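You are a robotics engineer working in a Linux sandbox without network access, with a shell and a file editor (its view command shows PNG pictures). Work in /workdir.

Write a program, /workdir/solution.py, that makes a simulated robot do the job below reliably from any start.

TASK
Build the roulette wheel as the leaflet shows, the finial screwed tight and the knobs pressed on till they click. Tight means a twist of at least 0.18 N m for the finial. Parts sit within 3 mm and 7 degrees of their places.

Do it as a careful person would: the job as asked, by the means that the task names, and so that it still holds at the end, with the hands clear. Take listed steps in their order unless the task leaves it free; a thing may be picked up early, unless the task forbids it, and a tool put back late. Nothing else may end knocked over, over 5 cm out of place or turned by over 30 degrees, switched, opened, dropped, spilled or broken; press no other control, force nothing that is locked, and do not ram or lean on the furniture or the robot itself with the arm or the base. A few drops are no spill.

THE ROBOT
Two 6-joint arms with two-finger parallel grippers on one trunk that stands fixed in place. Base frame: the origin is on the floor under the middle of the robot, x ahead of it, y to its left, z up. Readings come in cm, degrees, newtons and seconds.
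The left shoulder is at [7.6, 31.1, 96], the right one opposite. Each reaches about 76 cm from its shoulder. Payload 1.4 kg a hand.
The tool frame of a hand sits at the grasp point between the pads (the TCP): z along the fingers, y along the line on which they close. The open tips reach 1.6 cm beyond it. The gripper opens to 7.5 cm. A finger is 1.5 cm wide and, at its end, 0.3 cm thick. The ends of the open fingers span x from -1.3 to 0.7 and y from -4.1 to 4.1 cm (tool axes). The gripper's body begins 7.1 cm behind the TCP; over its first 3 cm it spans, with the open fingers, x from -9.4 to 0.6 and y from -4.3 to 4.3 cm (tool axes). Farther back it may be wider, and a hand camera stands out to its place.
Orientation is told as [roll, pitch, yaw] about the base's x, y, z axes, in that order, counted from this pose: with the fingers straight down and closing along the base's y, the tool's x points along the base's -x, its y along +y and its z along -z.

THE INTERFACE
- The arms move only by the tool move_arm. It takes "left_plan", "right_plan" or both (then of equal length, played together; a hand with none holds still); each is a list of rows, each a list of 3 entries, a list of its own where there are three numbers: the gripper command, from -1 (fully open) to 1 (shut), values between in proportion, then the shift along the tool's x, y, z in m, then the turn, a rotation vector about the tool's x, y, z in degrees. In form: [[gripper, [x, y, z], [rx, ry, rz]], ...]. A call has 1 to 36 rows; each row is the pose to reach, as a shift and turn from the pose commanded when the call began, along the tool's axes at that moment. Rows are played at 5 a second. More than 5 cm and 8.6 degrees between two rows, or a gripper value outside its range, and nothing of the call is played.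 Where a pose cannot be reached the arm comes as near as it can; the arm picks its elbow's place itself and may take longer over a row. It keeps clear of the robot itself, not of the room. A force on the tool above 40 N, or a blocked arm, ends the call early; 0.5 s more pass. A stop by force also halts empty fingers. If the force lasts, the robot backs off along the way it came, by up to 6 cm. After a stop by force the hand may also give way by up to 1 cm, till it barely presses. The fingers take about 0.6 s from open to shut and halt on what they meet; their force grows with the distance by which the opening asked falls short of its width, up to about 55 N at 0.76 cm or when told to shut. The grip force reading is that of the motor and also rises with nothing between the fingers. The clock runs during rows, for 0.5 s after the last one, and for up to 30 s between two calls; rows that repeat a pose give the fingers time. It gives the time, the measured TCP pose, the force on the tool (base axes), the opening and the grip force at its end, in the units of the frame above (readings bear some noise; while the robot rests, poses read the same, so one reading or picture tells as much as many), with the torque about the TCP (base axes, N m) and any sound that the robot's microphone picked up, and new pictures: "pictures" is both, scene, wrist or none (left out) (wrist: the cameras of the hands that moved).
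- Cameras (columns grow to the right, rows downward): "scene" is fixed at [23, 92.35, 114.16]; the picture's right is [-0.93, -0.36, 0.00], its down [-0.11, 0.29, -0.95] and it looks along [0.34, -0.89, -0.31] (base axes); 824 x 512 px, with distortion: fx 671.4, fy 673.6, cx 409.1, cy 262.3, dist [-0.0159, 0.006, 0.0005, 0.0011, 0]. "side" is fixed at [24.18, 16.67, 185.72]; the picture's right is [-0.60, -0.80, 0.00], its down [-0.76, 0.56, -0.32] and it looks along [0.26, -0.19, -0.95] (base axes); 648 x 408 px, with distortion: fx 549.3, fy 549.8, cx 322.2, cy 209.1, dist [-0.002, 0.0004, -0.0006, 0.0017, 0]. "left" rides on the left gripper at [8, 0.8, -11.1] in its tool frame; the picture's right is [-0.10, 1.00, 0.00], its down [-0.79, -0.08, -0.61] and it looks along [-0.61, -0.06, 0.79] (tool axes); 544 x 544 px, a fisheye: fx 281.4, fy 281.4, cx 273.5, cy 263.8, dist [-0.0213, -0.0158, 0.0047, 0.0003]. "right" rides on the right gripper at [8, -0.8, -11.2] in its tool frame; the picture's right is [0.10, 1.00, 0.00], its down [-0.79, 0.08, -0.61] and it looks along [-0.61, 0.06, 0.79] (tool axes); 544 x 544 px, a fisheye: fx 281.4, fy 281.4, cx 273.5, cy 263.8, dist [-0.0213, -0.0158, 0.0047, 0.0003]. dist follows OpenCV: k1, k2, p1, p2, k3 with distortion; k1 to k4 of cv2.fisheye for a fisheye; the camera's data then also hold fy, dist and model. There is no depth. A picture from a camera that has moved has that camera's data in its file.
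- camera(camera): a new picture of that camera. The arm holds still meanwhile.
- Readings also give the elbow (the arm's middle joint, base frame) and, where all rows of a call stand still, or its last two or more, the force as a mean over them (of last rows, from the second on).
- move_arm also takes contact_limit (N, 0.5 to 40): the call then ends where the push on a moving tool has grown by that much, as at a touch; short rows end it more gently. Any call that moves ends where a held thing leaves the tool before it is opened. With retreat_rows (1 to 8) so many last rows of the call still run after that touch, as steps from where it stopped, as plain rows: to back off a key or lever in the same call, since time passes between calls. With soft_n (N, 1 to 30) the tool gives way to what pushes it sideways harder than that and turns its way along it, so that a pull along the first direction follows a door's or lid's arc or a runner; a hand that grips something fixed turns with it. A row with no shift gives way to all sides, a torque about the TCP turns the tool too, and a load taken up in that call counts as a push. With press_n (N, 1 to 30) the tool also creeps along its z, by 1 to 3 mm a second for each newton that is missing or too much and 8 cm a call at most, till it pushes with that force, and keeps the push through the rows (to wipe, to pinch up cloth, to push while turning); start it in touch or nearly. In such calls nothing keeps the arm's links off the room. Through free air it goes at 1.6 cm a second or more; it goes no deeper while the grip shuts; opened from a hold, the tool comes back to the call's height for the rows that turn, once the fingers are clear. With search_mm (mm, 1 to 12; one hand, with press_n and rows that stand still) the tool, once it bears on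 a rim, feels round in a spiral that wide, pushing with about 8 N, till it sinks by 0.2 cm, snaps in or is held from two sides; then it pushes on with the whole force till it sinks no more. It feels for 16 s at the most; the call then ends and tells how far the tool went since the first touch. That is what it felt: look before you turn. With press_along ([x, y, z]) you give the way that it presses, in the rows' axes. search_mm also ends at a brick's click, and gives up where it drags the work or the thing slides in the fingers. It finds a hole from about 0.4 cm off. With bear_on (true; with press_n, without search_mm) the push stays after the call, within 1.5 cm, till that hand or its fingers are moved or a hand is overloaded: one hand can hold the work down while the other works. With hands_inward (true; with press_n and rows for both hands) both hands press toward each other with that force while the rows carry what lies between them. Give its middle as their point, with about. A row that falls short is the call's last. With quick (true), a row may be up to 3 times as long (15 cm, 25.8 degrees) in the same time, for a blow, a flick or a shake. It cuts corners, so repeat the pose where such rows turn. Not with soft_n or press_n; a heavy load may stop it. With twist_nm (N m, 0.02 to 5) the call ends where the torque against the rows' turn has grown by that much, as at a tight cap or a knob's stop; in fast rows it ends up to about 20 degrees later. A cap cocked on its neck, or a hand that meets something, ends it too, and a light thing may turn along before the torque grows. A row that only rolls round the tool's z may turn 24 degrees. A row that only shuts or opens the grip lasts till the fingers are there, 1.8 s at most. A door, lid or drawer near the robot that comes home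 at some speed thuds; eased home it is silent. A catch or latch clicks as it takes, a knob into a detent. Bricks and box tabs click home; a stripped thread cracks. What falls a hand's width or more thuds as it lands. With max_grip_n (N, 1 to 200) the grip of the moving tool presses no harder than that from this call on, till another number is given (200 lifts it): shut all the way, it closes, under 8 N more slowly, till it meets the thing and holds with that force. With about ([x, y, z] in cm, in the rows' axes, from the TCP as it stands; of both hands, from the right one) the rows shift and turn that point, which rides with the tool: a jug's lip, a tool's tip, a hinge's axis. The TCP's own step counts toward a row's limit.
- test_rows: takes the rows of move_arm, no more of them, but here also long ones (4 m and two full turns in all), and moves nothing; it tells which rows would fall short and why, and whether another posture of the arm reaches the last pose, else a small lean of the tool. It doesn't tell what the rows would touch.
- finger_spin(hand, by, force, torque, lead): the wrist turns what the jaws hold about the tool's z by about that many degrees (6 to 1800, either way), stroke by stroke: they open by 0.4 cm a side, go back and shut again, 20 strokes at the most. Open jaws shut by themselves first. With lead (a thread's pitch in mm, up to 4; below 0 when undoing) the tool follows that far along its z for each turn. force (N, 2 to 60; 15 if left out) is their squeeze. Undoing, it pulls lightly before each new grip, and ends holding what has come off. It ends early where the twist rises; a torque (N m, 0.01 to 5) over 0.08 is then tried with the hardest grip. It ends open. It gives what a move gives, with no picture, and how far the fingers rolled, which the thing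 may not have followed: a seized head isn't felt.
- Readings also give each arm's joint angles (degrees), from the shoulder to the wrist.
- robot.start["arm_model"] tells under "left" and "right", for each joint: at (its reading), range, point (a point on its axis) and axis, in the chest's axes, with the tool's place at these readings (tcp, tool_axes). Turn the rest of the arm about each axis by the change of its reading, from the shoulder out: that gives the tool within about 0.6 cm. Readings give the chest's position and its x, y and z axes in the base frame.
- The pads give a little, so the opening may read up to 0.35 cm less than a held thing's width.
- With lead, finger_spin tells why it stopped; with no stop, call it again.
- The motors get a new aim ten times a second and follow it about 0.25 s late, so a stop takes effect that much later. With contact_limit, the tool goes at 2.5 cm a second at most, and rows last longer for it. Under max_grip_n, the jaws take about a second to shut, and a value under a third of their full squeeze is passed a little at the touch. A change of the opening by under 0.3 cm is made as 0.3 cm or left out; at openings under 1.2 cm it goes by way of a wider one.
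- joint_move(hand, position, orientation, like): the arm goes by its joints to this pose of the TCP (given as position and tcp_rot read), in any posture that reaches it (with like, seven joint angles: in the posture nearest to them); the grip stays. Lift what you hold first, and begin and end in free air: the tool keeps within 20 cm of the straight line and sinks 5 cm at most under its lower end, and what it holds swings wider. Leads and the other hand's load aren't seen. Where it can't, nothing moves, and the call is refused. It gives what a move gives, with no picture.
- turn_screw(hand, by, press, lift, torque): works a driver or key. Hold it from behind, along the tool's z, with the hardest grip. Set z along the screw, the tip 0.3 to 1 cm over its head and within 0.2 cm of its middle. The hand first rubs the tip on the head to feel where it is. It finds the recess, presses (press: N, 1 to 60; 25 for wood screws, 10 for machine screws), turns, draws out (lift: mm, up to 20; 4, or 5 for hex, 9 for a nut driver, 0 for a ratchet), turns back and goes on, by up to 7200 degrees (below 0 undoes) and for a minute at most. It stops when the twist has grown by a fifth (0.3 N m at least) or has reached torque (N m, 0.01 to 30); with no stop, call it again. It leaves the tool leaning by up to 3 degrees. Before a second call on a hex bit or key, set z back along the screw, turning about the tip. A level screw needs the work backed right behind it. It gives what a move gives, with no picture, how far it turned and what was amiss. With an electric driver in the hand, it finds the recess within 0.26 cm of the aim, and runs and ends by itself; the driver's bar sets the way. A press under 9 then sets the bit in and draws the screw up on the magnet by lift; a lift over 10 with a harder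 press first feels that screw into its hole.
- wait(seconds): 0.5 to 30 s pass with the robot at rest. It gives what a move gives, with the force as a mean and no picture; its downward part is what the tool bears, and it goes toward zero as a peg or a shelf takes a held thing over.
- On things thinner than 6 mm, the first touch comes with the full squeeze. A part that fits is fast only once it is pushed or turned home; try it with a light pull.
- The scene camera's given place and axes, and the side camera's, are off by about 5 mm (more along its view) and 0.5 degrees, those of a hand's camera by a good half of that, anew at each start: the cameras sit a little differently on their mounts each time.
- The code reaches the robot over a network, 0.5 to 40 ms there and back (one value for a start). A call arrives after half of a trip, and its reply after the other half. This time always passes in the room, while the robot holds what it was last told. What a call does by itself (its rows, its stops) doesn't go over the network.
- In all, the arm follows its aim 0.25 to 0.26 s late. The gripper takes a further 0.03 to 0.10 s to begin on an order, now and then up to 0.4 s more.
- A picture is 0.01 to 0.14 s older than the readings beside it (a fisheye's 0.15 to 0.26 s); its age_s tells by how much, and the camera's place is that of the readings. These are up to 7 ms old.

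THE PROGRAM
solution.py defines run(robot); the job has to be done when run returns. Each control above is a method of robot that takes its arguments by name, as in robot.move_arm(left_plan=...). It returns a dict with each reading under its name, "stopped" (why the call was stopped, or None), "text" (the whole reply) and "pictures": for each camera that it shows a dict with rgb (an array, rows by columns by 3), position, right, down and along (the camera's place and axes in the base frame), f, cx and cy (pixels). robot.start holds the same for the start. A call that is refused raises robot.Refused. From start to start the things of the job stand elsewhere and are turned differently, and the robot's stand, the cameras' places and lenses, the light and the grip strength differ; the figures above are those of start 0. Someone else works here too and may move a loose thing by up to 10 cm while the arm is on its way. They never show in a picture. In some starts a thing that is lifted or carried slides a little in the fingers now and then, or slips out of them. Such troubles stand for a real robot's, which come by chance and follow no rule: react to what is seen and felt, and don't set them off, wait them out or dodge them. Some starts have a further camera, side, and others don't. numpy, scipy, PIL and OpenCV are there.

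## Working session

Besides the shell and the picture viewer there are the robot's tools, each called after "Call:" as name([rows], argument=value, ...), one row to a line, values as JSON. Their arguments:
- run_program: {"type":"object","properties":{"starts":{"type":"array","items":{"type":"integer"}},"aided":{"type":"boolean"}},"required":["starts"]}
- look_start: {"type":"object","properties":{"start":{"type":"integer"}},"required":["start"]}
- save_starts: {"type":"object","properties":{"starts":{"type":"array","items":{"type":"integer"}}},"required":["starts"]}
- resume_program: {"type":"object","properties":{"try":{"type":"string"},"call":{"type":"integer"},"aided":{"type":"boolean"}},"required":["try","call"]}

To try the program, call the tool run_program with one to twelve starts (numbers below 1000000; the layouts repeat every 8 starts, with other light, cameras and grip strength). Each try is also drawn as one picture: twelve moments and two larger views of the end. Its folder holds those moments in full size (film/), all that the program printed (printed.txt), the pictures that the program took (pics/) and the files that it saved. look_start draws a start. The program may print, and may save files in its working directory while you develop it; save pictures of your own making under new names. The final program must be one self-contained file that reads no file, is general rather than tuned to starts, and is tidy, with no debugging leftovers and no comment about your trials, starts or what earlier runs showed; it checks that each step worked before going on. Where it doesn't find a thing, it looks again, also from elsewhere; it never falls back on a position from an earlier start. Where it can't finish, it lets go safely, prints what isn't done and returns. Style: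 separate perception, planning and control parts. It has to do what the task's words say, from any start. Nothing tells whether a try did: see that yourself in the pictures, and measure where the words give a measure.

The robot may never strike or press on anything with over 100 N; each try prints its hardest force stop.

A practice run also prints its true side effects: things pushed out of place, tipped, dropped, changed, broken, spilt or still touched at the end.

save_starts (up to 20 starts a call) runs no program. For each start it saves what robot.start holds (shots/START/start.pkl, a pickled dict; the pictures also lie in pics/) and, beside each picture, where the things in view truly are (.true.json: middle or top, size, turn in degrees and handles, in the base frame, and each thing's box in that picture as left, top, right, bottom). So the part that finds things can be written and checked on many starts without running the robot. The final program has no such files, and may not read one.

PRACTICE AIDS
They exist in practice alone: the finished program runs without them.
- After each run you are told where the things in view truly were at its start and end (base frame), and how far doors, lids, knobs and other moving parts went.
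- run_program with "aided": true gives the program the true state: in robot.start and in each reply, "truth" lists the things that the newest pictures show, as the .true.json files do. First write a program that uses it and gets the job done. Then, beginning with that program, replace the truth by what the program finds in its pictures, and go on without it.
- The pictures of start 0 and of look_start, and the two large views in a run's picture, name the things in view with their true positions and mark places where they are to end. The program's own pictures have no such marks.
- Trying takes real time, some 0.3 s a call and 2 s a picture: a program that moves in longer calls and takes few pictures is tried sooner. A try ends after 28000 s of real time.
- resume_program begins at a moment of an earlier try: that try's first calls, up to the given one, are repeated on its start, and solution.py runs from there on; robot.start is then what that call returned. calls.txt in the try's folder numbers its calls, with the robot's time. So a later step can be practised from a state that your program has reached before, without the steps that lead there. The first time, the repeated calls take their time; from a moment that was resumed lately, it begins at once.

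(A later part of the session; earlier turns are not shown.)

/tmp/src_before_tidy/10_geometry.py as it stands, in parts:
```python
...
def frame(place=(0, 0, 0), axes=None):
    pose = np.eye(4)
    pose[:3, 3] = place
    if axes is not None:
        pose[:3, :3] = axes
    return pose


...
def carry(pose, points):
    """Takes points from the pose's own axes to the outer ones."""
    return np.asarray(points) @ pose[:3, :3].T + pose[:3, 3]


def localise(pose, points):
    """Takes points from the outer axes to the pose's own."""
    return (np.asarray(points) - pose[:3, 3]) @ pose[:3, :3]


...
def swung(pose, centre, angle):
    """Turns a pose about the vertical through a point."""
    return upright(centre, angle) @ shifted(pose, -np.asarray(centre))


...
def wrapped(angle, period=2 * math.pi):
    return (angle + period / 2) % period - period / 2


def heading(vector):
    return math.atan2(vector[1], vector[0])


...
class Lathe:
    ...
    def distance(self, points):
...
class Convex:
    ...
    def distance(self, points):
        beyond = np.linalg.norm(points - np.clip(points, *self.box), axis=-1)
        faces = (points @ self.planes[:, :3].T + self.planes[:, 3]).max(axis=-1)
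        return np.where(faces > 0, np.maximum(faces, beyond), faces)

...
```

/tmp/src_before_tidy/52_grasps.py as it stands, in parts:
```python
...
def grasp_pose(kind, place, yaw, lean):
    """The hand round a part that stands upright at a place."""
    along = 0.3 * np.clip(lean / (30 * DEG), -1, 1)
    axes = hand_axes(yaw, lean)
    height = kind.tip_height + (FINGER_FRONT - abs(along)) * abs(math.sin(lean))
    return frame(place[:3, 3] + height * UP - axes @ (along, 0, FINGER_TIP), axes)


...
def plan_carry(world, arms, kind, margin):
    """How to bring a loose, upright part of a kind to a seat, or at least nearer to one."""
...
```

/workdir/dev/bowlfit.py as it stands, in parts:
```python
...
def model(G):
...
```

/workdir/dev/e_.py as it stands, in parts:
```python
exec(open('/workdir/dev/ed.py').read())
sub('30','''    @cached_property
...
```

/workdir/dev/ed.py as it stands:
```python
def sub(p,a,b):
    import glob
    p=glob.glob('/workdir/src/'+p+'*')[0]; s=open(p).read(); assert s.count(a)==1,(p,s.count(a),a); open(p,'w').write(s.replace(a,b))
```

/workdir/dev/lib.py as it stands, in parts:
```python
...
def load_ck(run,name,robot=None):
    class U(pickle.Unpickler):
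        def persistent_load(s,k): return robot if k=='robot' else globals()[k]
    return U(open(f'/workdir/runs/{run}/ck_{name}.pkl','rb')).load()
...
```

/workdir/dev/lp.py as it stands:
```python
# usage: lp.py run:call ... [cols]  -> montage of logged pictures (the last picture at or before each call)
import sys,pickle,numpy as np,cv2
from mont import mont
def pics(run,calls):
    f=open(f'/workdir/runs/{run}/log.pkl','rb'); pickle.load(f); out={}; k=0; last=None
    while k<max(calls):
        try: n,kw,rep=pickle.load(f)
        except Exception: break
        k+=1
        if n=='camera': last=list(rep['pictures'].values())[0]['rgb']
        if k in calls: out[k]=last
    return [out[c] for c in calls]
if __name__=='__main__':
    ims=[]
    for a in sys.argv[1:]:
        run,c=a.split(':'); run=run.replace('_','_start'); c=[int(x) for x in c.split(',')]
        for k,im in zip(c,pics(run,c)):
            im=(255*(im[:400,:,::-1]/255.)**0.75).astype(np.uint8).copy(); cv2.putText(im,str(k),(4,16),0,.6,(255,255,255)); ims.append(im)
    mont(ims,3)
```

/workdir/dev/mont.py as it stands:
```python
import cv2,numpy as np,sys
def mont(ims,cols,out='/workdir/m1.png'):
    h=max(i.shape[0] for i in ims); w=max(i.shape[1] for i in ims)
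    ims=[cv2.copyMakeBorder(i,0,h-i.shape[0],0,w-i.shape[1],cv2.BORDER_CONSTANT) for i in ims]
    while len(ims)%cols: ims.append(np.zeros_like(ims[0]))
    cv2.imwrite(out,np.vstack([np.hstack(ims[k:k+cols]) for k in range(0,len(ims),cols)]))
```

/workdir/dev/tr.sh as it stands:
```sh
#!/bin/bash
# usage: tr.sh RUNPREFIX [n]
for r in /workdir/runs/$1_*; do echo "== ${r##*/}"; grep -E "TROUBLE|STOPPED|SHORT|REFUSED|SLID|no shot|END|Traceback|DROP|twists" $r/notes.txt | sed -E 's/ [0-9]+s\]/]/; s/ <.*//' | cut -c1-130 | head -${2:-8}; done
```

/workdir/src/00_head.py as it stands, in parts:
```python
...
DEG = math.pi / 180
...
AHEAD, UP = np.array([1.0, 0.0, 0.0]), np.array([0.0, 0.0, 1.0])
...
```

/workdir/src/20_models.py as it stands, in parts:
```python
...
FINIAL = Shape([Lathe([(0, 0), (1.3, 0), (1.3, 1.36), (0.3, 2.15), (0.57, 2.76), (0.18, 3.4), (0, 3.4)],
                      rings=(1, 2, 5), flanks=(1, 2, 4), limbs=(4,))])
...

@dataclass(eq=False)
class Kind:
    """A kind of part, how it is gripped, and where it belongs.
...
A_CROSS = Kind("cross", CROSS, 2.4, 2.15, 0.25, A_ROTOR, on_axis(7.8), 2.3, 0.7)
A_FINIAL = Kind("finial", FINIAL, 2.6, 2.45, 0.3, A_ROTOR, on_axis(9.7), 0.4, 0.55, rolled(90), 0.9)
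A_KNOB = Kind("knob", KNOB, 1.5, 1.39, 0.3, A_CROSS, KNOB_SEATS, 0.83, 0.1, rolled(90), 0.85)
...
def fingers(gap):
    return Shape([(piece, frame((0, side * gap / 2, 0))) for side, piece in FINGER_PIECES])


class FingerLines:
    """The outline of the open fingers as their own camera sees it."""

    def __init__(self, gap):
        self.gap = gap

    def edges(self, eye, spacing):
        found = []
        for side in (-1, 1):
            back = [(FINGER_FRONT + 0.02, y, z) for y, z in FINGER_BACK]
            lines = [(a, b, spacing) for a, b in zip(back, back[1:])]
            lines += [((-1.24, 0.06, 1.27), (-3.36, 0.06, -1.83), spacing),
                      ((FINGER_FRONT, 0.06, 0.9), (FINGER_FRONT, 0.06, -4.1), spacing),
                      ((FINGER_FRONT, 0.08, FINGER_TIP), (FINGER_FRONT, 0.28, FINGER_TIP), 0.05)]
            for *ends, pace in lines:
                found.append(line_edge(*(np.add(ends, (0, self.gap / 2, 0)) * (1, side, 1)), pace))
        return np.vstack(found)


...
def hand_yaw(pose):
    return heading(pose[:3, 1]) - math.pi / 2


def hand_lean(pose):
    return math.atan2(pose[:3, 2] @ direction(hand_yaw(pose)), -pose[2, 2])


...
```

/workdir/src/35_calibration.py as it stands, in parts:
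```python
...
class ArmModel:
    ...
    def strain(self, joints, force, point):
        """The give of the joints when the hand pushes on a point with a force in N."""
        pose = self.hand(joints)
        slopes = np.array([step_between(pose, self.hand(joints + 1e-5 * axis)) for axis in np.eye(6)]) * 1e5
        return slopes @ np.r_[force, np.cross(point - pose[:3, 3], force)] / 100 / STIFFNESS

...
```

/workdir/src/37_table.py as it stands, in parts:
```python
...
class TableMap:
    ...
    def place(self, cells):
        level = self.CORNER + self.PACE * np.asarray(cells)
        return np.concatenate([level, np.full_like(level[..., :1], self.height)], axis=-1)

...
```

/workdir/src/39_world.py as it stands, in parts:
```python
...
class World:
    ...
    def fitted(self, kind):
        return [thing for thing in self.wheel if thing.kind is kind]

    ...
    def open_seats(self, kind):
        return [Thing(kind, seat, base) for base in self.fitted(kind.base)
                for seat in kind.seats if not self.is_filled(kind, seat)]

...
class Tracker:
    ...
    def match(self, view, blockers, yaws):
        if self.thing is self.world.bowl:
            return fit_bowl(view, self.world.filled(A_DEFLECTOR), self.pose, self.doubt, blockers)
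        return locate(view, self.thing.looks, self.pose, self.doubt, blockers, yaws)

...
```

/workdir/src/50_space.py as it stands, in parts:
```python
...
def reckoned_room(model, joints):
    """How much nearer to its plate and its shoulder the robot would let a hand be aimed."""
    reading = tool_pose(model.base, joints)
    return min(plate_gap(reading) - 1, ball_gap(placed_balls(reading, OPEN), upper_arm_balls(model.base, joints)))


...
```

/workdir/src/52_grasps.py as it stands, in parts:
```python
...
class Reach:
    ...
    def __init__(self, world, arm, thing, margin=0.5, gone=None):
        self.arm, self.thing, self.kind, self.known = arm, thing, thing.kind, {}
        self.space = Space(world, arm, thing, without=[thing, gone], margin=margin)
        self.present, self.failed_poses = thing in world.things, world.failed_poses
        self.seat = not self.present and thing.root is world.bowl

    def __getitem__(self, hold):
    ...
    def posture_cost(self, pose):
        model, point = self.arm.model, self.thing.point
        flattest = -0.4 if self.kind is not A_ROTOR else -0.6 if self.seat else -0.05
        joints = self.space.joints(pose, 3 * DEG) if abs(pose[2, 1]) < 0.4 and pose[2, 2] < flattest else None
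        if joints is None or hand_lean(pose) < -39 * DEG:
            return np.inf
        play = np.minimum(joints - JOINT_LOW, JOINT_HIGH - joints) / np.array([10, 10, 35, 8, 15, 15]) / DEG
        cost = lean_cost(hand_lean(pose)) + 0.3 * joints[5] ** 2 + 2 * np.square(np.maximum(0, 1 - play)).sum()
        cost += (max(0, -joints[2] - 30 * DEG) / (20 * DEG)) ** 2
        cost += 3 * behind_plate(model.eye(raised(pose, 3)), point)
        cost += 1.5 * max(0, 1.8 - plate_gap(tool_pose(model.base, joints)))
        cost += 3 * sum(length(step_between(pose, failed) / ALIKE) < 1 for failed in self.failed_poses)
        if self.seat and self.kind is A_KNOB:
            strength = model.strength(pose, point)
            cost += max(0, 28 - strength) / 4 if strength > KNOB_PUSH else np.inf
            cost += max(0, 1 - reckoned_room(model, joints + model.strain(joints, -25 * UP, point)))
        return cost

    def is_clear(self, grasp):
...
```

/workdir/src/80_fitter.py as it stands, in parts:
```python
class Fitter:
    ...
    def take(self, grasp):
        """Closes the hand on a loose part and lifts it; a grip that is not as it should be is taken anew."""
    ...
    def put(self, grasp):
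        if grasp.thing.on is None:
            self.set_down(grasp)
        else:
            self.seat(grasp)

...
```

Call:
run_program(starts=[256,257,258,259,260,261,262,263])

```text
start 256: the program ran to its end; ended at 1708 s after 791 calls; force stops 0; side effects: none; picture: runs/062_start256/film.png
truly, at the start (base frame, cm): roulette bowl middle [59.9, 4.3, 76.8], turned -91.0 degrees; ball bearing middle [49.1, 28.6, 74.5], turned -85.0 degrees; roulette rotor middle [67.3, -22.5, 79.0], turned -92.0 degrees; turret middle [42.5, 28.5, 75.7], turned -119.0 degrees; handle cross middle [65.0, 27.5, 74.7], turned -45.0 degrees; ball deflector middle [48.8, -19.2, 76.0], turned -89.0 degrees; ball deflector middle [48.9, -23.8, 76.0], turned -89.0 degrees; ball deflector middle [48.9, -28.4, 76.0], turned -89.0 degrees; ball deflector middle [49.0, -33.0, 76.0], turned -89.0 degrees; ball deflector middle [53.8, -19.2, 76.0], turned -89.0 degrees; ball deflector middle [53.9, -23.8, 76.0], turned -89.0 degrees; ball deflector middle [53.9, -28.4, 76.0], turned -89.0 degrees; ball deflector middle [54.0, -33.0, 76.0], turned -89.0 degrees; finial middle [46.6, 34.2, 75.7], turned -92.0 degrees; handle knob middle [55.0, 36.3, 74.9], turned -78.0 degrees; handle knob middle [56.8, 44.2, 74.9], turned -95.0 degrees
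truly, at the end (base frame, cm): roulette bowl middle [51.0, 6.6, 76.8], turned 17.0 degrees; ball bearing middle [51.0, 6.5, 75.5], turned 108.0 degrees; roulette rotor middle [51.0, 6.5, 81.0], turned -12.0 degrees; turret middle [50.9, 6.6, 82.1], turned -97.0 degrees; handle cross middle [50.9, 6.6, 84.5], turned -27.0 degrees; ball deflector middle [61.6, 9.9, 78.0], turned -73.0 degrees; ball deflector middle [60.9, 1.4, 78.0], turned -27.0 degrees; ball deflector middle [41.0, 11.7, 78.0], turned 153.0 degrees; ball deflector middle [40.3, 3.2, 78.0], turned 108.0 degrees; ball deflector middle [54.3, -4.1, 78.0], turned 17.0 degrees; ball deflector middle [56.1, 16.4, 78.0], turned -118.0 degrees; ball deflector middle [47.6, 17.2, 78.0], turned 17.0 degrees; ball deflector middle [45.8, -3.3, 78.0], turned 63.0 degrees; finial middle [51.0, 6.5, 86.7], turned -168.0 degrees; handle knob middle [48.8, 2.5, 85.3], turned 32.0 degrees; handle knob middle [53.0, 10.7, 85.3], turned 104.0 degrees
The wheel is built.

start 257: the program ran to its end; ended at 1763 s after 768 calls; force stops 0; side effects: none; picture: runs/062_start257/film.png
truly, at the start (base frame, cm): roulette bowl middle [47.4, 4.2, 76.8], turned -45.0 degrees; ball bearing middle [17.7, 12.0, 74.5], turned -66.0 degrees; roulette rotor middle [71.6, -11.0, 79.0], turned -41.0 degrees; turret middle [27.6, 14.7, 75.7], turned -43.0 degrees; handle cross middle [33.5, 22.9, 74.7], turned -23.0 degrees; ball deflector middle [53.6, -22.8, 76.0], turned -48.0 degrees; ball deflector middle [56.7, -26.2, 76.0], turned -48.0 degrees; ball deflector middle [59.8, -29.6, 76.0], turned -48.0 degrees; ball deflector middle [62.8, -33.0, 76.0], turned -48.0 degrees; ball deflector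 middle [57.3, -19.4, 76.0], turned -48.0 degrees; ball deflector middle [60.4, -22.9, 76.0], turned -48.0 degrees; ball deflector middle [63.5, -26.3, 76.0], turned -48.0 degrees; ball deflector middle [66.6, -29.7, 76.0], turned -48.0 degrees; finial middle [23.7, 7.0, 75.7], turned -18.0 degrees; handle knob middle [17.4, 20.2, 74.9], turned -43.0 degrees; handle knob middle [20.9, 18.1, 74.9], turned -16.0 degrees
truly, at the end (base frame, cm): roulette bowl middle [42.8, -3.9, 76.8], turned 9.0 degrees; ball bearing middle [42.8, -3.9, 75.5], turned 115.0 degrees; roulette rotor middle [42.9, -3.9, 81.0], turned 16.0 degrees; turret middle [42.8, -3.9, 82.1], turned -35.0 degrees; handle cross middle [42.8, -3.8, 84.5], turned -54.0 degrees; ball deflector middle [44.6, -14.9, 78.0], turned 10.0 degrees; ball deflector middle [53.8, -2.1, 78.0], turned 99.0 degrees; ball deflector middle [49.3, 5.1, 78.0], turned 54.0 degrees; ball deflector middle [31.8, -5.7, 78.0], turned 100.0 degrees; ball deflector middle [51.9, -10.4, 78.0], turned 145.0 degrees; ball deflector middle [36.3, -13.0, 78.0], turned 54.0 degrees; ball deflector middle [33.7, 2.6, 78.0], turned -36.0 degrees; ball deflector middle [41.0, 7.1, 78.0], turned 10.0 degrees; finial middle [42.9, -3.9, 86.7], turned -60.0 degrees; handle knob middle [39.1, -6.5, 85.3], turned -44.0 degrees; handle knob middle [40.1, -0.1, 85.3], turned -130.0 degrees
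The wheel is built.

start 258: the program ran to its end; ended at 1461 s after 683 calls; force stops 0; side effects: none; picture: runs/062_start258/film.png
truly, at the start (base frame, cm): roulette bowl middle [34.1, -30.6, 76.8], turned -91.0 degrees; ball bearing middle [17.6, -7.5, 74.5], turned -86.0 degrees; roulette rotor middle [42.3, -59.8, 79.0], turned -89.0 degrees; turret middle [28.1, -7.8, 75.7], turned -94.0 degrees; handle cross middle [43.6, -6.9, 74.7], turned -18.0 degrees; ball deflector middle [22.8, -51.2, 76.0], turned -100.0 degrees; ball deflector middle [22.0, -55.7, 76.0], turned -100.0 degrees; ball deflector middle [21.2, -60.3, 76.0], turned -100.0 degrees; ball deflector middle [20.4, -64.8, 76.0], turned -100.0 degrees; ball deflector middle [27.7, -52.1, 76.0], turned -100.0 degrees; ball deflector middle [26.9, -56.6, 76.0], turned -100.0 degrees; ball deflector middle [26.1, -61.2, 76.0], turned -100.0 degrees; ball deflector middle [25.3, -65.7, 76.0], turned -100.0 degrees; finial middle [18.2, 0.9, 75.7], turned -86.0 degrees; handle knob middle [26.8, -12.2, 74.9], turned -75.0 degrees; handle knob middle [40.9, 8.2, 74.9], turned -94.0 degrees
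truly, at the end (base frame, cm): roulette bowl middle [34.1, -30.6, 76.8], turned -91.0 degrees; ball bearing middle [34.2, -30.6, 75.5], turned 89.0 degrees; roulette rotor middle [34.2, -30.6, 81.0], turned 130.0 degrees; turret middle [34.2, -30.7, 82.1], turned 43.0 degrees; handle cross middle [34.2, -30.7, 84.5], turned 132.0 degrees; ball deflector middle [41.9, -38.7, 78.0], turned -46.0 degrees; ball deflector middle [26.4, -22.6, 78.0], turned -46.0 degrees; ball deflector middle [45.3, -30.9, 78.0], turned -91.0 degrees; ball deflector middle [23.0, -30.4, 78.0], turned 89.0 degrees; ball deflector middle [34.4, -19.5, 78.0], turned -1.0 degrees; ball deflector middle [33.9, -41.8, 78.0], turned -2.0 degrees; ball deflector middle [42.2, -22.9, 78.0], turned 44.0 degrees; ball deflector middle [26.1, -38.3, 78.0], turned 43.0 degrees; finial middle [34.2, -30.6, 86.7], turned 78.0 degrees; handle knob middle [37.6, -27.6, 85.3], turned -125.0 degrees; handle knob middle [37.2, -34.1, 85.3], turned -147.0 degrees
The wheel is built.

start 259: the program ran to its end; ended at 1566 s after 730 calls; force stops 0; side effects: none; picture: runs/062_start259/film.png
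truly, at the start (base frame, cm): roulette bowl middle [33.0, -30.8, 76.8], turned -89.0 degrees; ball bearing middle [22.3, -5.6, 74.5], turned -118.0 degrees; roulette rotor middle [42.9, -61.1, 79.0], turned -94.0 degrees; turret middle [29.3, -6.4, 75.7], turned -73.0 degrees; handle cross middle [42.5, -4.9, 74.7], turned -10.0 degrees; ball deflector middle [20.3, -52.5, 76.0], turned -84.0 degrees; ball deflector middle [20.8, -57.1, 76.0], turned -84.0 degrees; ball deflector middle [21.2, -61.7, 76.0], turned -84.0 degrees; ball deflector middle [21.7, -66.3, 76.0], turned -84.0 degrees; ball deflector middle [25.3, -52.0, 76.0], turned -84.0 degrees; ball deflector middle [25.7, -56.6, 76.0], turned -84.0 degrees; ball deflector middle [26.2, -61.2, 76.0], turned -84.0 degrees; ball deflector middle [26.6, -65.8, 76.0], turned -84.0 degrees; finial middle [21.7, 2.2, 75.7], turned -79.0 degrees; handle knob middle [33.5, -3.7, 74.9], turned -86.0 degrees; handle knob middle [40.5, 9.4, 74.9], turned -102.0 degrees
truly, at the end (base frame, cm): roulette bowl middle [33.2, -30.2, 76.8], turned -131.0 degrees; ball bearing middle [33.2, -30.2, 75.5], turned -124.0 degrees; roulette rotor middle [33.2, -30.2, 81.0], turned 120.0 degrees; turret middle [33.1, -30.2, 82.1], turned 57.0 degrees; handle cross middle [33.1, -30.3, 84.5], turned 128.0 degrees; ball deflector middle [34.0, -41.3, 78.0], turned -86.0 degrees; ball deflector middle [32.4, -19.1, 78.0], turned -86.0 degrees; ball deflector middle [22.1, -31.0, 78.0], turned 5.0 degrees; ball deflector middle [41.6, -37.5, 78.0], turned -131.0 degrees; ball deflector middle [24.8, -22.9, 78.0], turned 49.0 degrees; ball deflector middle [40.5, -21.8, 78.0], turned -41.0 degrees; ball deflector middle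 [25.9, -38.6, 78.0], turned -41.0 degrees; ball deflector middle [44.4, -29.4, 78.0], turned 4.0 degrees; finial middle [33.2, -30.2, 86.7], turned 35.0 degrees; handle knob middle [29.5, -33.1, 85.3], turned -135.0 degrees; handle knob middle [35.9, -33.9, 85.3], turned -156.0 degrees
The wheel is built.

start 260: the program ran to its end; ended at 1600 s after 723 calls; force stops 0; side effects: none; picture: runs/062_start260/film.png
truly, at the start (base frame, cm): roulette bowl middle [45.7, 2.4, 76.8], turned -46.0 degrees; ball bearing middle [22.5, 9.0, 74.5], turned -54.0 degrees; roulette rotor middle [72.7, -15.3, 79.0], turned -39.0 degrees; turret middle [26.4, 15.0, 75.7], turned -63.0 degrees; handle cross middle [33.6, 23.0, 74.7], turned 0.0 degrees; ball deflector middle [50.3, -26.1, 76.0], turned -41.0 degrees; ball deflector middle [53.8, -29.1, 76.0], turned -41.0 degrees; ball deflector middle [57.3, -32.1, 76.0], turned -41.0 degrees; ball deflector middle [60.7, -35.1, 76.0], turned -41.0 degrees; ball deflector middle [53.6, -22.3, 76.0], turned -41.0 degrees; ball deflector middle [57.0, -25.3, 76.0], turned -41.0 degrees; ball deflector middle [60.5, -28.3, 76.0], turned -41.0 degrees; ball deflector middle [64.0, -31.3, 76.0], turned -41.0 degrees; finial middle [18.4, 5.9, 75.7], turned -54.0 degrees; handle knob middle [18.1, 15.0, 74.9], turned -52.0 degrees; handle knob middle [24.1, 35.5, 74.9], turned -17.0 degrees
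truly, at the end (base frame, cm): roulette bowl middle [42.3, -3.8, 76.8], turned 9.0 degrees; ball bearing middle [42.3, -3.8, 75.5], turned -134.0 degrees; roulette rotor middle [42.3, -3.8, 81.0], turned 110.0 degrees; turret middle [42.2, -3.8, 82.1], turned 27.0 degrees; handle cross middle [42.3, -3.9, 84.5], turned 125.0 degrees; ball deflector middle [51.3, -10.4, 78.0], turned 145.0 degrees; ball deflector middle [44.0, -14.9, 78.0], turned 9.0 degrees; ball deflector middle [33.2, 2.7, 78.0], turned 145.0 degrees; ball deflector middle [48.8, 5.2, 78.0], turned 54.0 degrees; ball deflector middle [35.8, -12.9, 78.0], turned 55.0 degrees; ball deflector middle [53.3, -2.1, 78.0], turned 99.0 degrees; ball deflector middle [31.3, -5.6, 78.0], turned 98.0 degrees; ball deflector middle [40.5, 7.2, 78.0], turned 8.0 degrees; finial middle [42.3, -3.8, 86.7], turned 117.0 degrees; handle knob middle [38.5, -6.5, 85.3], turned -59.0 degrees; handle knob middle [46.0, -1.2, 85.3], turned 45.0 degrees
The wheel is built.

start 261: the program ran to its end; ended at 1573 s after 725 calls; force stops 0; side effects: none; picture: runs/062_start261/film.png
truly, at the start (base frame, cm): roulette bowl middle [32.8, -30.3, 76.8], turned -91.0 degrees; ball bearing middle [24.6, -5.4, 74.5], turned -119.0 degrees; roulette rotor middle [43.0, -58.8, 79.0], turned -90.0 degrees; turret middle [29.2, -11.8, 75.7], turned -83.0 degrees; handle cross middle [45.7, -6.5, 74.7], turned -51.0 degrees; ball deflector middle [24.5, -50.3, 76.0], turned -104.0 degrees; ball deflector middle [23.3, -54.7, 76.0], turned -104.0 degrees; ball deflector middle [22.2, -59.2, 76.0], turned -104.0 degrees; ball deflector middle [21.0, -63.6, 76.0], turned -104.0 degrees; ball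 deflector middle [29.3, -51.5, 76.0], turned -104.0 degrees; ball deflector middle [28.2, -56.0, 76.0], turned -104.0 degrees; ball deflector middle [27.0, -60.4, 76.0], turned -104.0 degrees; ball deflector middle [25.9, -64.9, 76.0], turned -104.0 degrees; finial middle [19.9, -11.7, 75.7], turned -106.0 degrees; handle knob middle [30.9, -2.9, 74.9], turned -66.0 degrees; handle knob middle [17.0, -5.1, 74.9], turned -126.0 degrees
truly, at the end (base frame, cm): roulette bowl middle [32.3, -32.0, 76.8], turned -146.0 degrees; ball bearing middle [32.4, -32.0, 75.5], turned -125.0 degrees; roulette rotor middle [32.4, -32.0, 81.0], turned 92.0 degrees; turret middle [32.3, -32.0, 82.1], turned 21.0 degrees; handle cross middle [32.3, -32.0, 84.5], turned 96.0 degrees; ball deflector middle [23.0, -38.2, 78.0], turned -56.0 degrees; ball deflector middle [43.2, -34.2, 78.0], turned -11.0 degrees; ball deflector middle [34.5, -21.1, 78.0], turned -101.0 degrees; ball deflector middle [38.5, -41.3, 78.0], turned 34.0 degrees; ball deflector middle [26.1, -22.8, 78.0], turned 35.0 degrees; ball deflector middle [41.6, -25.8, 78.0], turned -56.0 degrees; ball deflector middle [30.2, -43.0, 78.0], turned -102.0 degrees; ball deflector middle [21.4, -29.9, 78.0], turned -11.0 degrees; finial middle [32.4, -32.0, 86.7], turned 10.0 degrees; handle knob middle [31.8, -27.5, 85.3], turned -106.0 degrees; handle knob middle [27.7, -32.5, 85.3], turned -124.0 degrees
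The wheel is built.

start 262: the program ran to its end; ended at 1760 s after 767 calls; force stops 0; side effects: none; picture: runs/062_start262/film.png
truly, at the start (base frame, cm): roulette bowl middle [47.5, 4.5, 76.8], turned -43.0 degrees; ball bearing middle [22.4, 11.8, 74.5], turned -20.0 degrees; roulette rotor middle [71.6, -14.8, 79.0], turned -51.0 degrees; turret middle [27.0, 14.7, 75.7], turned -44.0 degrees; handle cross middle [34.8, 28.4, 74.7], turned 2.0 degrees; ball deflector middle [51.2, -22.8, 76.0], turned -54.0 degrees; ball deflector middle [53.9, -26.5, 76.0], turned -54.0 degrees; ball deflector middle [56.7, -30.2, 76.0], turned -54.0 degrees; ball deflector middle [59.4, -33.9, 76.0], turned -54.0 degrees; ball deflector middle [55.2, -19.9, 76.0], turned -54.0 degrees; ball deflector middle [58.0, -23.6, 76.0], turned -54.0 degrees; ball deflector middle [60.7, -27.3, 76.0], turned -54.0 degrees; ball deflector middle [63.4, -31.0, 76.0], turned -54.0 degrees; finial middle [20.5, 2.8, 75.7], turned -9.0 degrees; handle knob middle [18.2, 20.9, 74.9], turned -31.0 degrees; handle knob middle [19.8, 16.8, 74.9], turned -56.0 degrees
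truly, at the end (base frame, cm): roulette bowl middle [44.0, -4.5, 76.8], turned 10.0 degrees; ball bearing middle [44.0, -4.5, 75.5], turned 85.0 degrees; roulette rotor middle [44.1, -4.5, 81.0], turned 95.0 degrees; turret middle [44.1, -4.5, 82.1], turned 50.0 degrees; handle cross middle [44.0, -4.5, 84.5], turned 126.0 degrees; ball deflector middle [33.0, -6.3, 78.0], turned 99.0 degrees; ball deflector middle [45.9, -15.5, 78.0], turned 10.0 degrees; ball deflector middle [55.0, -2.7, 78.0], turned 99.0 degrees; ball deflector middle [34.9, 1.9, 78.0], turned 144.0 degrees; ball deflector middle [53.1, -11.0, 78.0], turned 145.0 degrees; ball deflector middle [37.5, -13.6, 78.0], turned 55.0 degrees; ball deflector middle [42.1, 6.5, 78.0], turned 9.0 degrees; ball deflector middle [50.5, 4.6, 78.0], turned 54.0 degrees; finial middle [44.1, -4.5, 86.7], turned 17.0 degrees; handle knob middle [40.3, -7.2, 85.3], turned -8.0 degrees; handle knob middle [46.7, -8.3, 85.3], turned -144.0 degrees
The wheel is built.

start 263: the program ran to its end; ended at 1503 s after 718 calls; force stops 0; side effects: none; picture: runs/062_start263/film.png
truly, at the start (base frame, cm): roulette bowl middle [33.8, -30.9, 76.8], turned -92.0 degrees; ball bearing middle [18.9, -9.2, 74.5], turned -76.0 degrees; roulette rotor middle [43.0, -59.0, 79.0], turned -83.0 degrees; turret middle [29.5, -7.8, 75.7], turned -116.0 degrees; handle cross middle [40.0, -7.5, 74.7], turned -45.0 degrees; ball deflector middle [19.9, -52.4, 76.0], turned -80.0 degrees; ball deflector middle [20.7, -57.0, 76.0], turned -80.0 degrees; ball deflector middle [21.4, -61.5, 76.0], turned -80.0 degrees; ball deflector middle [22.2, -66.0, 76.0], turned -80.0 degrees; ball deflector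 middle [24.8, -51.6, 76.0], turned -80.0 degrees; ball deflector middle [25.6, -56.1, 76.0], turned -80.0 degrees; ball deflector middle [26.4, -60.6, 76.0], turned -80.0 degrees; ball deflector middle [27.2, -65.2, 76.0], turned -80.0 degrees; finial middle [18.4, -1.0, 75.7], turned -115.0 degrees; handle knob middle [26.7, -3.2, 74.9], turned -78.0 degrees; handle knob middle [32.1, 7.7, 74.9], turned -60.0 degrees
truly, at the end (base frame, cm): roulette bowl middle [33.4, -31.9, 76.8], turned -129.0 degrees; ball bearing middle [33.4, -31.9, 75.5], turned 55.0 degrees; roulette rotor middle [33.5, -31.9, 81.0], turned 112.0 degrees; turret middle [33.4, -31.9, 82.1], turned -12.0 degrees; handle cross middle [33.4, -31.9, 84.5], turned 100.0 degrees; ball deflector middle [24.8, -24.8, 78.0], turned 51.0 degrees; ball deflector middle [32.2, -20.7, 78.0], turned -84.0 degrees; ball deflector middle [22.3, -33.0, 78.0], turned 5.0 degrees; ball deflector middle [42.1, -38.9, 78.0], turned -129.0 degrees; ball deflector middle [40.4, -23.2, 78.0], turned -38.0 degrees; ball deflector middle [26.4, -40.5, 78.0], turned -39.0 degrees; ball deflector middle [44.5, -30.7, 78.0], turned 6.0 degrees; ball deflector middle [34.6, -42.9, 78.0], turned -84.0 degrees; finial middle [33.5, -31.9, 86.7], turned 7.0 degrees; handle knob middle [37.9, -31.1, 85.3], turned -134.0 degrees; handle knob middle [28.9, -32.7, 85.3], turned -123.0 degrees
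The wheel is built.
```

```bash
cd /workdir; dev/tr.sh 062 10; for r in runs/062_*; do echo -n "${r##*start}:$(grep -c "HEARD.*snap" $r/notes.txt) "; done; grep -h HEARD runs/06[12]_*/notes.txt | sed 's/.*HEARD//' | sort | uniq -c
```

```text
== 062_start256
[317] SLID 0.92 0.82 [-0.16  0.01  0.14 -0.22 -0.76  0.06]
[569] twists 0.04 [0.   0.1  0.1  0.15 0.16 0.2  0.16 0.15 0.17 0.21 0.29]
[578] twists 0.04 [0.   0.24 0.35 0.29]
[593] TROUBLE the knob is not where it was look:2641
[791] END
== 062_start257
[108] TROUBLE the deflector does not go into its seat seat:2748
[571] twists 0.04 [0.   0.07 0.1  0.12 0.17 0.2  0.2  0.16 0.23 0.24 0.33]
[580] twists 0.04 [0.   0.22 0.21 0.35 0.36]
[768] END
== 062_start258
[523] twists 0.05 [0.   0.09 0.11 0.13 0.23 0.25 0.31 0.36]
[625] TROUBLE the knob is not where it was look:2641
[683] END
== 062_start259
[276] TROUBLE the bearing is not where it was look:2641
[316] SLID 0.76 0.89 [ 0.12  0.05 -0.21 -0.04  1.64  0.06]
[584] twists 0.05 [0.   0.08 0.12 0.09 0.16 0.2  0.2  0.2  0.23 0.24 0.23]
[593] twists 0.05 [0.   0.26 0.26 0.32 0.32]
[730] END
== 062_start260
[542] twists 0.04 [0.   0.05 0.1  0.11 0.14 0.23 0.2  0.25 0.26 0.3  0.34]
[723] END
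== 062_start261
[528] twists 0.06 [0.   0.07 0.14 0.15 0.2  0.18 0.15 0.14 0.15 0.21 0.26]
[543] twists 0.06 [0.   0.22 0.18 0.22 0.24 0.24 0.26 0.26 0.23 0.28 0.34]
[703] TROUBLE the knob does not go into its seat seat:2748
[725] END
== 062_start262
[557] twists 0.05 [0.   0.1  0.11 0.13 0.13 0.21 0.24 0.23 0.29 0.39]
[767] END
== 062_start263
[295] TROUBLE the rotor is not where it was look:2641
[568] twists 0.05 [0.   0.09 0.11 0.13 0.19 0.3  0.23 0.3  0.22 0.25 0.2 ]
[583] twists 0.05 [0.   0.14 0.16 0.2  0.25 0.27 0.23 0.23 0.24 0.27 0.3 ]
[718] END
256:4 257:4 258:4 259:4 260:4 261:4 262:4 263:4      64  snap
```

```bash
cd /workdir; cat > dev/show.sh <<'EOF'
#!/bin/bash
awk -v a=$2 -v b=$3 '{n=substr($1,2)+0; if(n>=a&&n<=b) print}' /workdir/runs/${1/_/_start}/notes.txt | sed -E 's/ [0-9]+s\]/]/; s/  +/ /g; s/\[ /[/g' | cut -c1-${4:-150}; echo
EOF
chmod +x dev/show.sh; dev/show.sh 062_257 70 125; dev/show.sh 062_261 662 716 | grep -v held
```

```text
[71] learn 20 155.72 [3.1 4.2 1.7 2.1 4.9 3.2 1.7 4.8 1.4 2.3 1.8 3.5 3.7 2.7 2.8 1.2 2.7 2.2 2.3 1.8] [46.59 4.47 74.58] -44.40 1
[71] large rotor 0.96 [71. -10.25]
[71] large tray 0.98 [59.75 -25.75]
[71] large cross 0.98 [32.75 23. ]
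[71] spot [27. 14.75] 4 [7.97 10.36 6.68 2.47 -3.53] [0.97 0.99 1. 1. -0.1 ]
[71] spot [23. 7.] 4 [5.07 4.79 6.49 2.41 -12.16] [0.63 0.51 0.98 1. -0.44]
[71] spot [17. 12.25] 4 [5.52 4.21 5.08 2.07 -2.27] [0.69 0.45 0.75 0.83 -0.1 ]
[71] spot [20.25 18.25] 4 [-3.43 -4.08 -1.2 2.16 -18.24] [-0.42 -0.41 -0.18 0.85 -0.67]
[71] spot [31.25 35.25] 4 [-3.41 -5.65 -1.72 2.01 -24.2 ] [-0.41 -0.51 -0.24 0.75 -0.82]
[71] spot [89.75 -42.5 ] 4 [0.13 0.13 0.12 0.07 0.19] [0.04 0.02 0.03 0.04 0.01]
[71] spot [25.25 30.75] 4 [-3.9 -5.55 -1.76 1.94 -24.48] [-0.47 -0.52 -0.26 0.77 -0.83]
[71] spot [16.75 20.25] 4 [-0.42 -1.08 0.14 2.03 -9.35] [-0.06 -0.15 0.06 0.78 -0.52]
[71] stock [('rot', 70.6, -10.4), ('tra', 59.6, -25.7), ('cro', 32.7, 22.9), ('scr', 70.2, 26.9), ('tur', 26.9, 14.7), ('fin', 23.0, 7.0), ('bea', 17.
[71] PLAN deflector right 5.0 lean 40 yaws -47 -269 [62.49 -32.47] [46.47 15.47 77.58]
[74] see tray 0.98 0.49 [-0.22 -0.15 -0.48 -0.25 0.36 -0.02]
[74] see deflector 0.91 1.00 [-0. 0.05 0.06 -0.18 0.04 0.85]
[76] see deflector 0.96 1.00 [0.11 -0.06 -0.15 -0.05 0.06 -0.47]
[78] see deflector 0.89 1.00 [0.02 0.01 0. -0.15 0.07 -0.27]
[79] closed deflector 1.08 [-0.06 0.01 -0.07]
[81] held 0.92 0.71 [0. -0.01 0.01 -0.02 0.44 -0.4 ]
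[84] held 0.88 0.76 [0.02 0.02 0.03 0.37 0.82 -0.34]
[84] see bowl 0.91 0.40 [-0.13 0.24 -0.13 0.05 0.71 0.35]
[87] held 0.87 0.73 [0.02 -0.02 0.02 -0.04 0.4 0.06]
[87] see bowl 0.82 0.39 [-0.03 0.05 -0.08 -0.02 0.11 0.19]
[89] enter deflector 0.94 [0.03 0.13] 3
[90] enter deflector 0.90 [-0.02 -0.1 ] 2
[91] enter deflector 0.90 [0.32 0.06] 1
[92] enter deflector 0.63 [0.76 -0.29] 0
[93] enter deflector 0.60 [0.67 -0.18] 0
[96] held 0.93 0.71 [0.01 -0. 0.02 0.11 1.21 0.09]
[96] see bowl 0.80 0.38 [0.06 -0.05 0.05 -0.05 0.04 -0. ]
[98] enter deflector 0.69 [0.06 0.19] 3
[99] enter deflector 0.52 [0.04 0.18] 2
[100] enter deflector 0.82 [0.37 0.15] 1
[101] enter deflector 0.63 [0.61 -0.16] 0
[103] held 0.93 0.74 [0.03 0. 0.03 -0.1 2.12 -0.12]
[103] see bowl 0.80 0.38 [-0. -0.07 -0. 0.08 0.03 -0.22]
[105] enter deflector 0.96 [0.08 0.09] 3
[106] enter deflector 0.84 [0.19 0.01] 2
[107] enter deflector 0.77 [0.19 -0.19] 1
[108] enter deflector 0.55 [0.57 -0.12] 0
[108] TROUBLE the deflector does not go into its seat seat:2748 <put:2712 <attempt:3053 <fetch:3048 <advance:3030
[113] held 0.84 0.77 [-0. 0.02 0.01 0.1 1.79 -0.51]
[113] see bowl 0.77 0.67 [-0.06 -0.04 0.01 0.14 0.58 -0.39]
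[115] held 0.89 0.72 [0. 0.01 0.01 0.23 1.8 0.48]
[115] see bowl 0.73 0.64 [-0.02 0.01 -0.07 -0.12 0.07 0.02]
[117] enter deflector 0.80 [-0.01 0.16] 3
[118] enter deflector 0.71 [0.13 0.14] 2
[119] enter deflector 0.46 [0.1 0.25] 1
[120] entered deflector -0.03 [0.02 0.16] 0
[124] see bowl 0.72 0.64 [-0.07 -0.02 -0.01 0.1 0.01 0.33]
[124] confirm deflector 0.94 1.00 [0.01 0.03 0.06 -0.04 0.41 0.43]
[124] PLAN deflector right 4.7 lean 40 yaws -47 1 [59.27 -29.24] [57.39 4.72 77.36]

[663] see cross 0.82 0.20 [-0.02 -0.17 -0.38 -0.33 0.14 0.37]
[666] hidden cross
[673] enter knob 1.04 [-0.4 0.15] 1
[674] enter knob 1.11 [-0.33 0.12] 0
[678] hidden cross
[683] enter knob 1.08 [-0.25 0.13] 1
[684] enter knob 1.11 [-0.25 0.11] 0
[686] hidden cross
[691] enter knob 1.09 [-0.28 -0.01] 1
[692] enter knob 1.13 [-0.25 0.02] 0
[695] hidden cross
[697] enter knob 1.00 [-0.26 0.08] 1
[698] enter knob 1.09 [-0.19 0.15] 0
[700] see cross 0.81 0.14 [0.05 -0.07 0.12 -0.18 0.11 -1.15]
[702] enter knob 1.26 [-0.16 0.03] 1
[703] enter knob 1.30 [-0.2 0.11] 0
[703] TROUBLE the knob does not go into its seat seat:2748 <put:2712 <attempt:3053 <fetch:3048 <advance:3030
[708] hidden cross
[710] hidden cross
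[712] enter knob 0.78 [-0.08 -0.06] 1
[713] enter knob 0.40 [-0.05 -0.13] 0
[714] entered knob 0.25 [-0.29 -0.11] 0
[715] press 3 34.23 [-0.16 -0.04 0.18 -0.24 0.4 0.17] 
[716] press 6 34.23 [-0.23 -0.06 0.04 -0.16 -2.01 0.14] 
```

```bash
cd /workdir; dev/show.sh 062_261 640 664 | grep -v held; cd dev; python lp.py 062_261:663,666,700,708,710 062_257:96; cd ..; grep -c "hidden cross" runs/06[12]_*/notes.txt runs/058_*/notes.txt | tr '\n' ' '
```

```text
[643] PLAN knob right 7.9 lean -15 yaws 7 -5 [16.5 -5.18] [27.55 -31.85 85.06]
[646] see knob 0.99 1.00 [-0.21 0.4 0.21 0.01 0. -0. ]
[649] see knob 0.98 1.00 [0.15 -0.16 0.11 0.01 0.01 -0.01]
[652] hidden knob
[654] hidden knob
[657] hidden knob
[658] closed knob 1.33 [-0.01 -0.08 -0.09]
[663] see cross 0.82 0.20 [-0.02 -0.17 -0.38 -0.33 0.14 0.37]

runs/061_start248/notes.txt:0 runs/061_start249/notes.txt:0 runs/061_start250/notes.txt:0 runs/061_start251/notes.txt:0 runs/061_start252/notes.txt:0 runs/061_start253/notes.txt:0 runs/061_start254/notes.txt:0 runs/061_start255/notes.txt:0 runs/062_start256/notes.txt:0 runs/062_start257/notes.txt:0 runs/062_start258/notes.txt:0 runs/062_start259/notes.txt:0 runs/062_start260/notes.txt:0 runs/062_start261/notes.txt:6 runs/062_start262/notes.txt:1 runs/062_start263/notes.txt:0 runs/058_start240/notes.txt:0 runs/058_start241/notes.txt:0 runs/058_start242/notes.txt:1 runs/058_start243/notes.txt:0 runs/058_start244/notes.txt:0 runs/058_start245/notes.txt:0 runs/058_start246/notes.txt:0 runs/058_start247/notes.txt:0 
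```

View /workdir/m1.png

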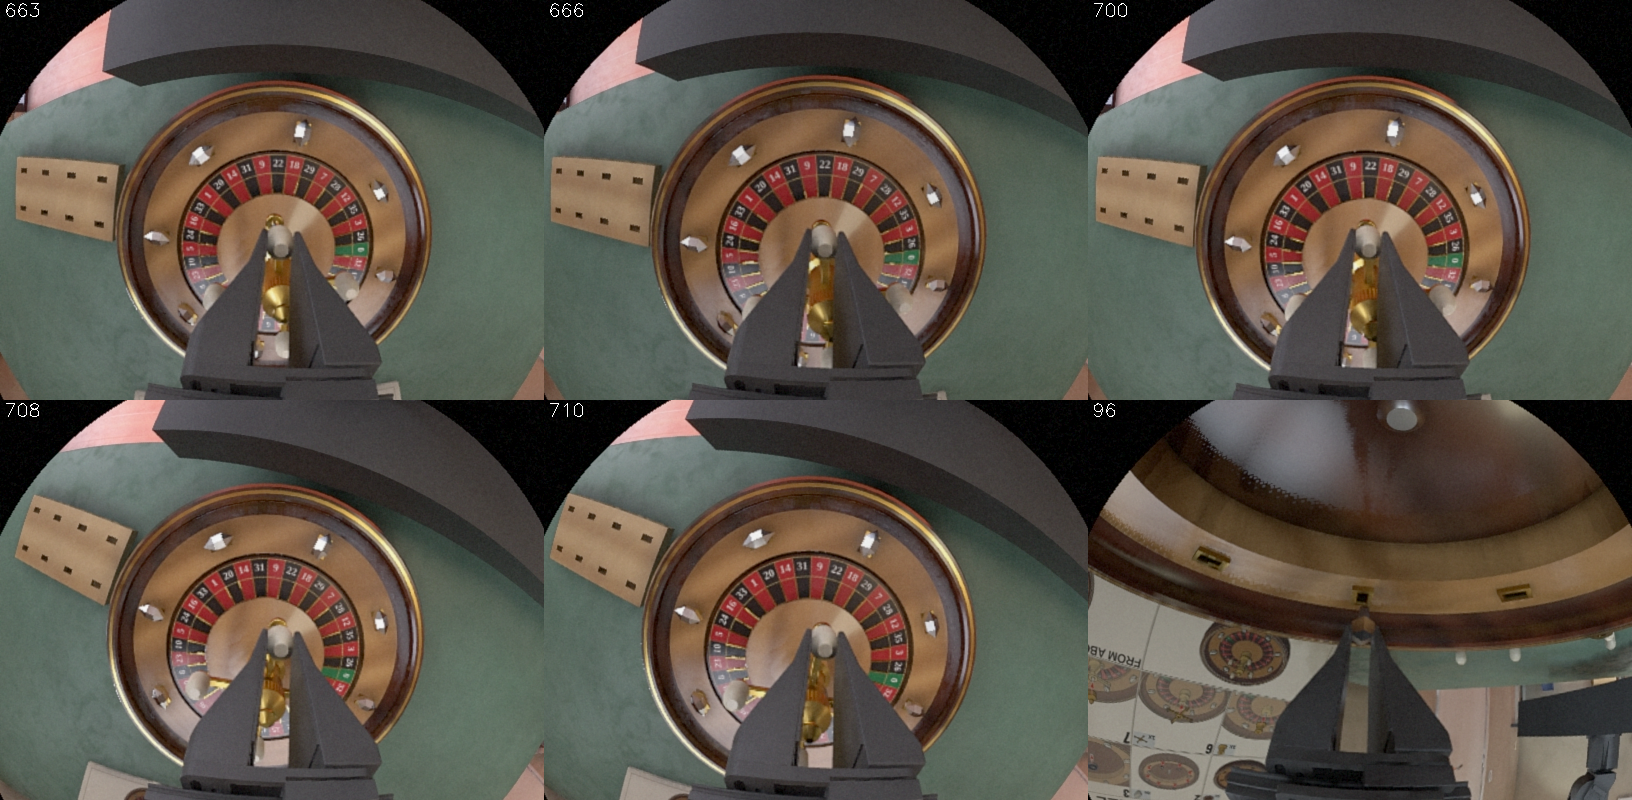

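```bash
cd /workdir/dev; cat > t51.py <<'EOF'
from lib import *
import re
for run in sorted(sum([glob.glob('/workdir/runs/%s_*'%p) for p in sys.argv[1:]],[])):
    run=run.split('/')[-1]; N=open(f'/workdir/runs/{run}/notes.txt').read().split('\n')
    cks=sorted(int(f.split('_')[-1][:-4]) for f in glob.glob(f'/workdir/runs/{run}/ck_*.pkl'))
    out=[]
    for i,l in enumerate(N):
        m=re.match(r'\[(\d+) .*PLAN knob (\w+) ([\d.]+) lean (\S+) yaws (\S+) (\S+) \[.*?\] \[(.*)\]',l)
        if not m: continue
        P=np.array(m[7].split(),float)
        if P[2]<80: continue
        w=load_ck(run,max(c for c in cks if c<=int(m[1]))).world; fin=w.fitted(A_FINIAL)[0]
        pose=grasp_pose(A_KNOB,frame(P),float(m[6])*DEG,float(m[4])*DEG)
        room=[fingers(g).distance(localise(pose,carry(fin.pose,FINIAL.corners))).min() for g in (0,1.39)]
        rest=[]
        for q in N[i+1:]:
            if 'PLAN' in q: break
            rest.append(q)
        ent=sum('] enter knob' in q for q in rest); sh=[float(q.split()[5]) for q in rest if 'see cross' in q]
        if not any('entered' in q for q in rest): continue
        if room[0]<.6 or ent>2 or min(sh or [0])<.3: out.append('[lean %s off %.0f room %.2f %.2f enters %d share %.2f]'%(m[4],wrapped(float(m[6])*DEG-heading(fin.point-P))/DEG,*room,ent,min(sh or [0])))
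    if out: print(run[-3:],*out)
EOF
python t51.py 051 058 061 062
```

```text
148 [lean 10 off -2 room 1.26 1.26 enters 2 share 0.28] [lean -10 off 48 room 1.46 0.82 enters 3 share 0.28]
150 [lean -5 off -14 room -0.08 -0.08 enters 1 share 0.16]
152 [lean 10 off -3 room 1.28 1.28 enters 1 share 0.29] [lean 15 off -16 room 1.45 1.45 enters 1 share 0.27]
153 [lean 5 off 18 room 0.55 0.55 enters 0 share 0.29] [lean 5 off -0 room 0.80 0.80 enters 1 share 0.16]
154 [lean -10 off 4 room -0.45 -0.10 enters 1 share 0.27]
240 [lean 10 off -1 room 1.26 1.26 enters 1 share 0.21]
242 [lean -10 off 4 room -0.45 -0.09 enters 1 share 0.23]
244 [lean 5 off 44 room 1.18 0.87 enters 4 share 0.63] [lean 0 off 7 room 0.28 0.28 enters 5 share 0.24] [lean -10 off -44 room 1.34 0.77 enters 1 share 0.25]
246 [lean -5 off 1 room -0.01 0.31 enters 0 share 0.23]
247 [lean 10 off 159 room 2.19 2.17 enters 6 share 0.45]
248 [lean 10 off -2 room 1.34 1.34 enters 1 share 0.25] [lean 10 off -0 room 1.26 1.26 enters 1 share 0.17]
249 [lean 5 off 42 room 1.13 0.81 enters 5 share 0.56] [lean 10 off -1 room 1.27 1.27 enters 1 share 0.20]
250 [lean -10 off -48 room 1.36 0.69 enters 1 share 0.25]
253 [lean -20 off 58 room 1.72 1.07 enters 1 share 0.26]
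254 [lean -5 off -0 room 0.03 0.37 enters 1 share 0.23]
255 [lean 10 off -30 room 0.97 0.74 enters 1 share 0.29]
256 [lean 10 off -1 room 1.27 1.27 enters 1 share 0.19]
257 [lean 10 off -1 room 1.26 1.26 enters 1 share 0.16]
260 [lean 10 off -0 room 1.26 1.26 enters 1 share 0.19]
261 [lean -15 off -10 room -0.75 -0.45 enters 12 share 0.14]
262 [lean 5 off -1 room 0.80 0.80 enters 1 share 0.27]
263 [lean 10 off -15 room 1.12 1.12 enters 1 share 0.20]
```

```bash
cd /workdir; cat > /tmp/e3.py <<'EOF'
exec(open('/workdir/dev/ed.py').read())
sub('52','''@dataclass(eq=False)
class Hold:''','''def finger_room(pose, thing):
    """How far a thing is from the fingers of a hand at a pose, and from coming between them."""
    return SHUT_FINGERS.distance(localise(pose, carry(thing.pose, thing.kind.shape.corners))).min()


@dataclass(eq=False)
class Hold:''')
sub('52','''        self.seat = not self.present and thing.root is world.bowl
''','''        self.seat, self.finials = not self.present and thing.root is world.bowl, world.fitted(A_FINIAL)
''')
sub('52','''            cost += max(0, 1 - reckoned_room(model, joints + model.strain(joints, -25 * UP, point)))
''','''            cost += max(0, 1 - reckoned_room(model, joints + model.strain(joints, -25 * UP, point)))
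            cost += 6 * sum(max(0, 0.7 - finger_room(pose, finial)) for finial in self.finials)
''')
sub('20','''class FingerLines:''','''SHUT_FINGERS = fingers(0)


class FingerLines:''')
EOF
python /tmp/e3.py; cd dev; cat > t52.py <<'EOF'
from lib import *
import re
def note(*a,quiet=False): pass
for run in sys.argv[1:]:
    run=run.replace('_','_start'); N=open(f'/workdir/runs/{run}/notes.txt').read().split('\n')
    cks=sorted(int(f.split('_')[-1][:-4]) for f in glob.glob(f'/workdir/runs/{run}/ck_*.pkl'))
    for l in N:
        m=re.match(r'\[(\d+) .*PLAN knob (\w+) ([\d.]+) lean (\S+) yaws (\S+) (\S+) \[.*?\] \[(.*)\]',l)
        if not m or int(m[4])>4: continue
        P=np.array(m[7].split(),float)
        nxt=[c for c in cks if c>int(m[1])]
        job=load_ck(run,max(c for c in cks if c<=int(m[1]))); w=job.world
        if nxt and P[2]>80:
            cr=w.fitted(A_CROSS)[0]; seats=w.open_seats(A_KNOB); fin=w.fitted(A_FINIAL)[0]
            d=min((wrapped(heading(P-fin.point)-heading(s.point-fin.point)) for s in seats),key=abs); cr.place=swung(cr.place,cr.place[:3,3],d)
        t=time.time(); p=plan_carry(w,job.arms,A_KNOB,.5)
        if p.take: print(run[-3:],'was',m[3],m[4],m[6],'now %.1f lean %.0f yaw %.0f room %.2f'%(p.cost,hand_lean(p.take.pose)/DEG,hand_yaw(p.put.pose)/DEG,finger_room(p.put.pose,w.fitted(A_FINIAL)[0])),p.put.thing.point,'%.1fs'%(time.time()-t))
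        else: print(run[-3:],'was',m[3],m[4],m[6],'none')
EOF
python t52.py 062_261 051_150 051_154 058_242 058_244 058_246 061_254 061_253
```

```text
Traceback (most recent call last):
  File "/workdir/dev/t52.py", line 16, in <module>
    t=time.time(); p=plan_carry(w,job.arms,A_KNOB,.5)
                     ~~~~~~~~~~^^^^^^^^^^^^^^^^^^^^^^
  File "/workdir/src/52_grasps.py", line 205, in plan_carry
    return cheapest(each + [staged_carry(world, source, target)])
                            ~~~~~~~~~~~~^^^^^^^^^^^^^^^^^^^^^^^
  File "/workdir/src/52_grasps.py", line 184, in staged_carry
    for place in bare_places(world, source.thing, arms, target.thing.point, 5):
                 ~~~~~~~~~~~^^^^^^^^^^^^^^^^^^^^^^^^^^^^^^^^^^^^^^^^^^^^^^^^^^
  File "/workdir/src/52_grasps.py", line 167, in bare_places
    points = table.points[::8, ::8][free[::8, ::8] > radius]
             ~~~~~~~~~~~~^^^^^^^^^^
TypeError: 'NoneType' object is not subscriptable
```

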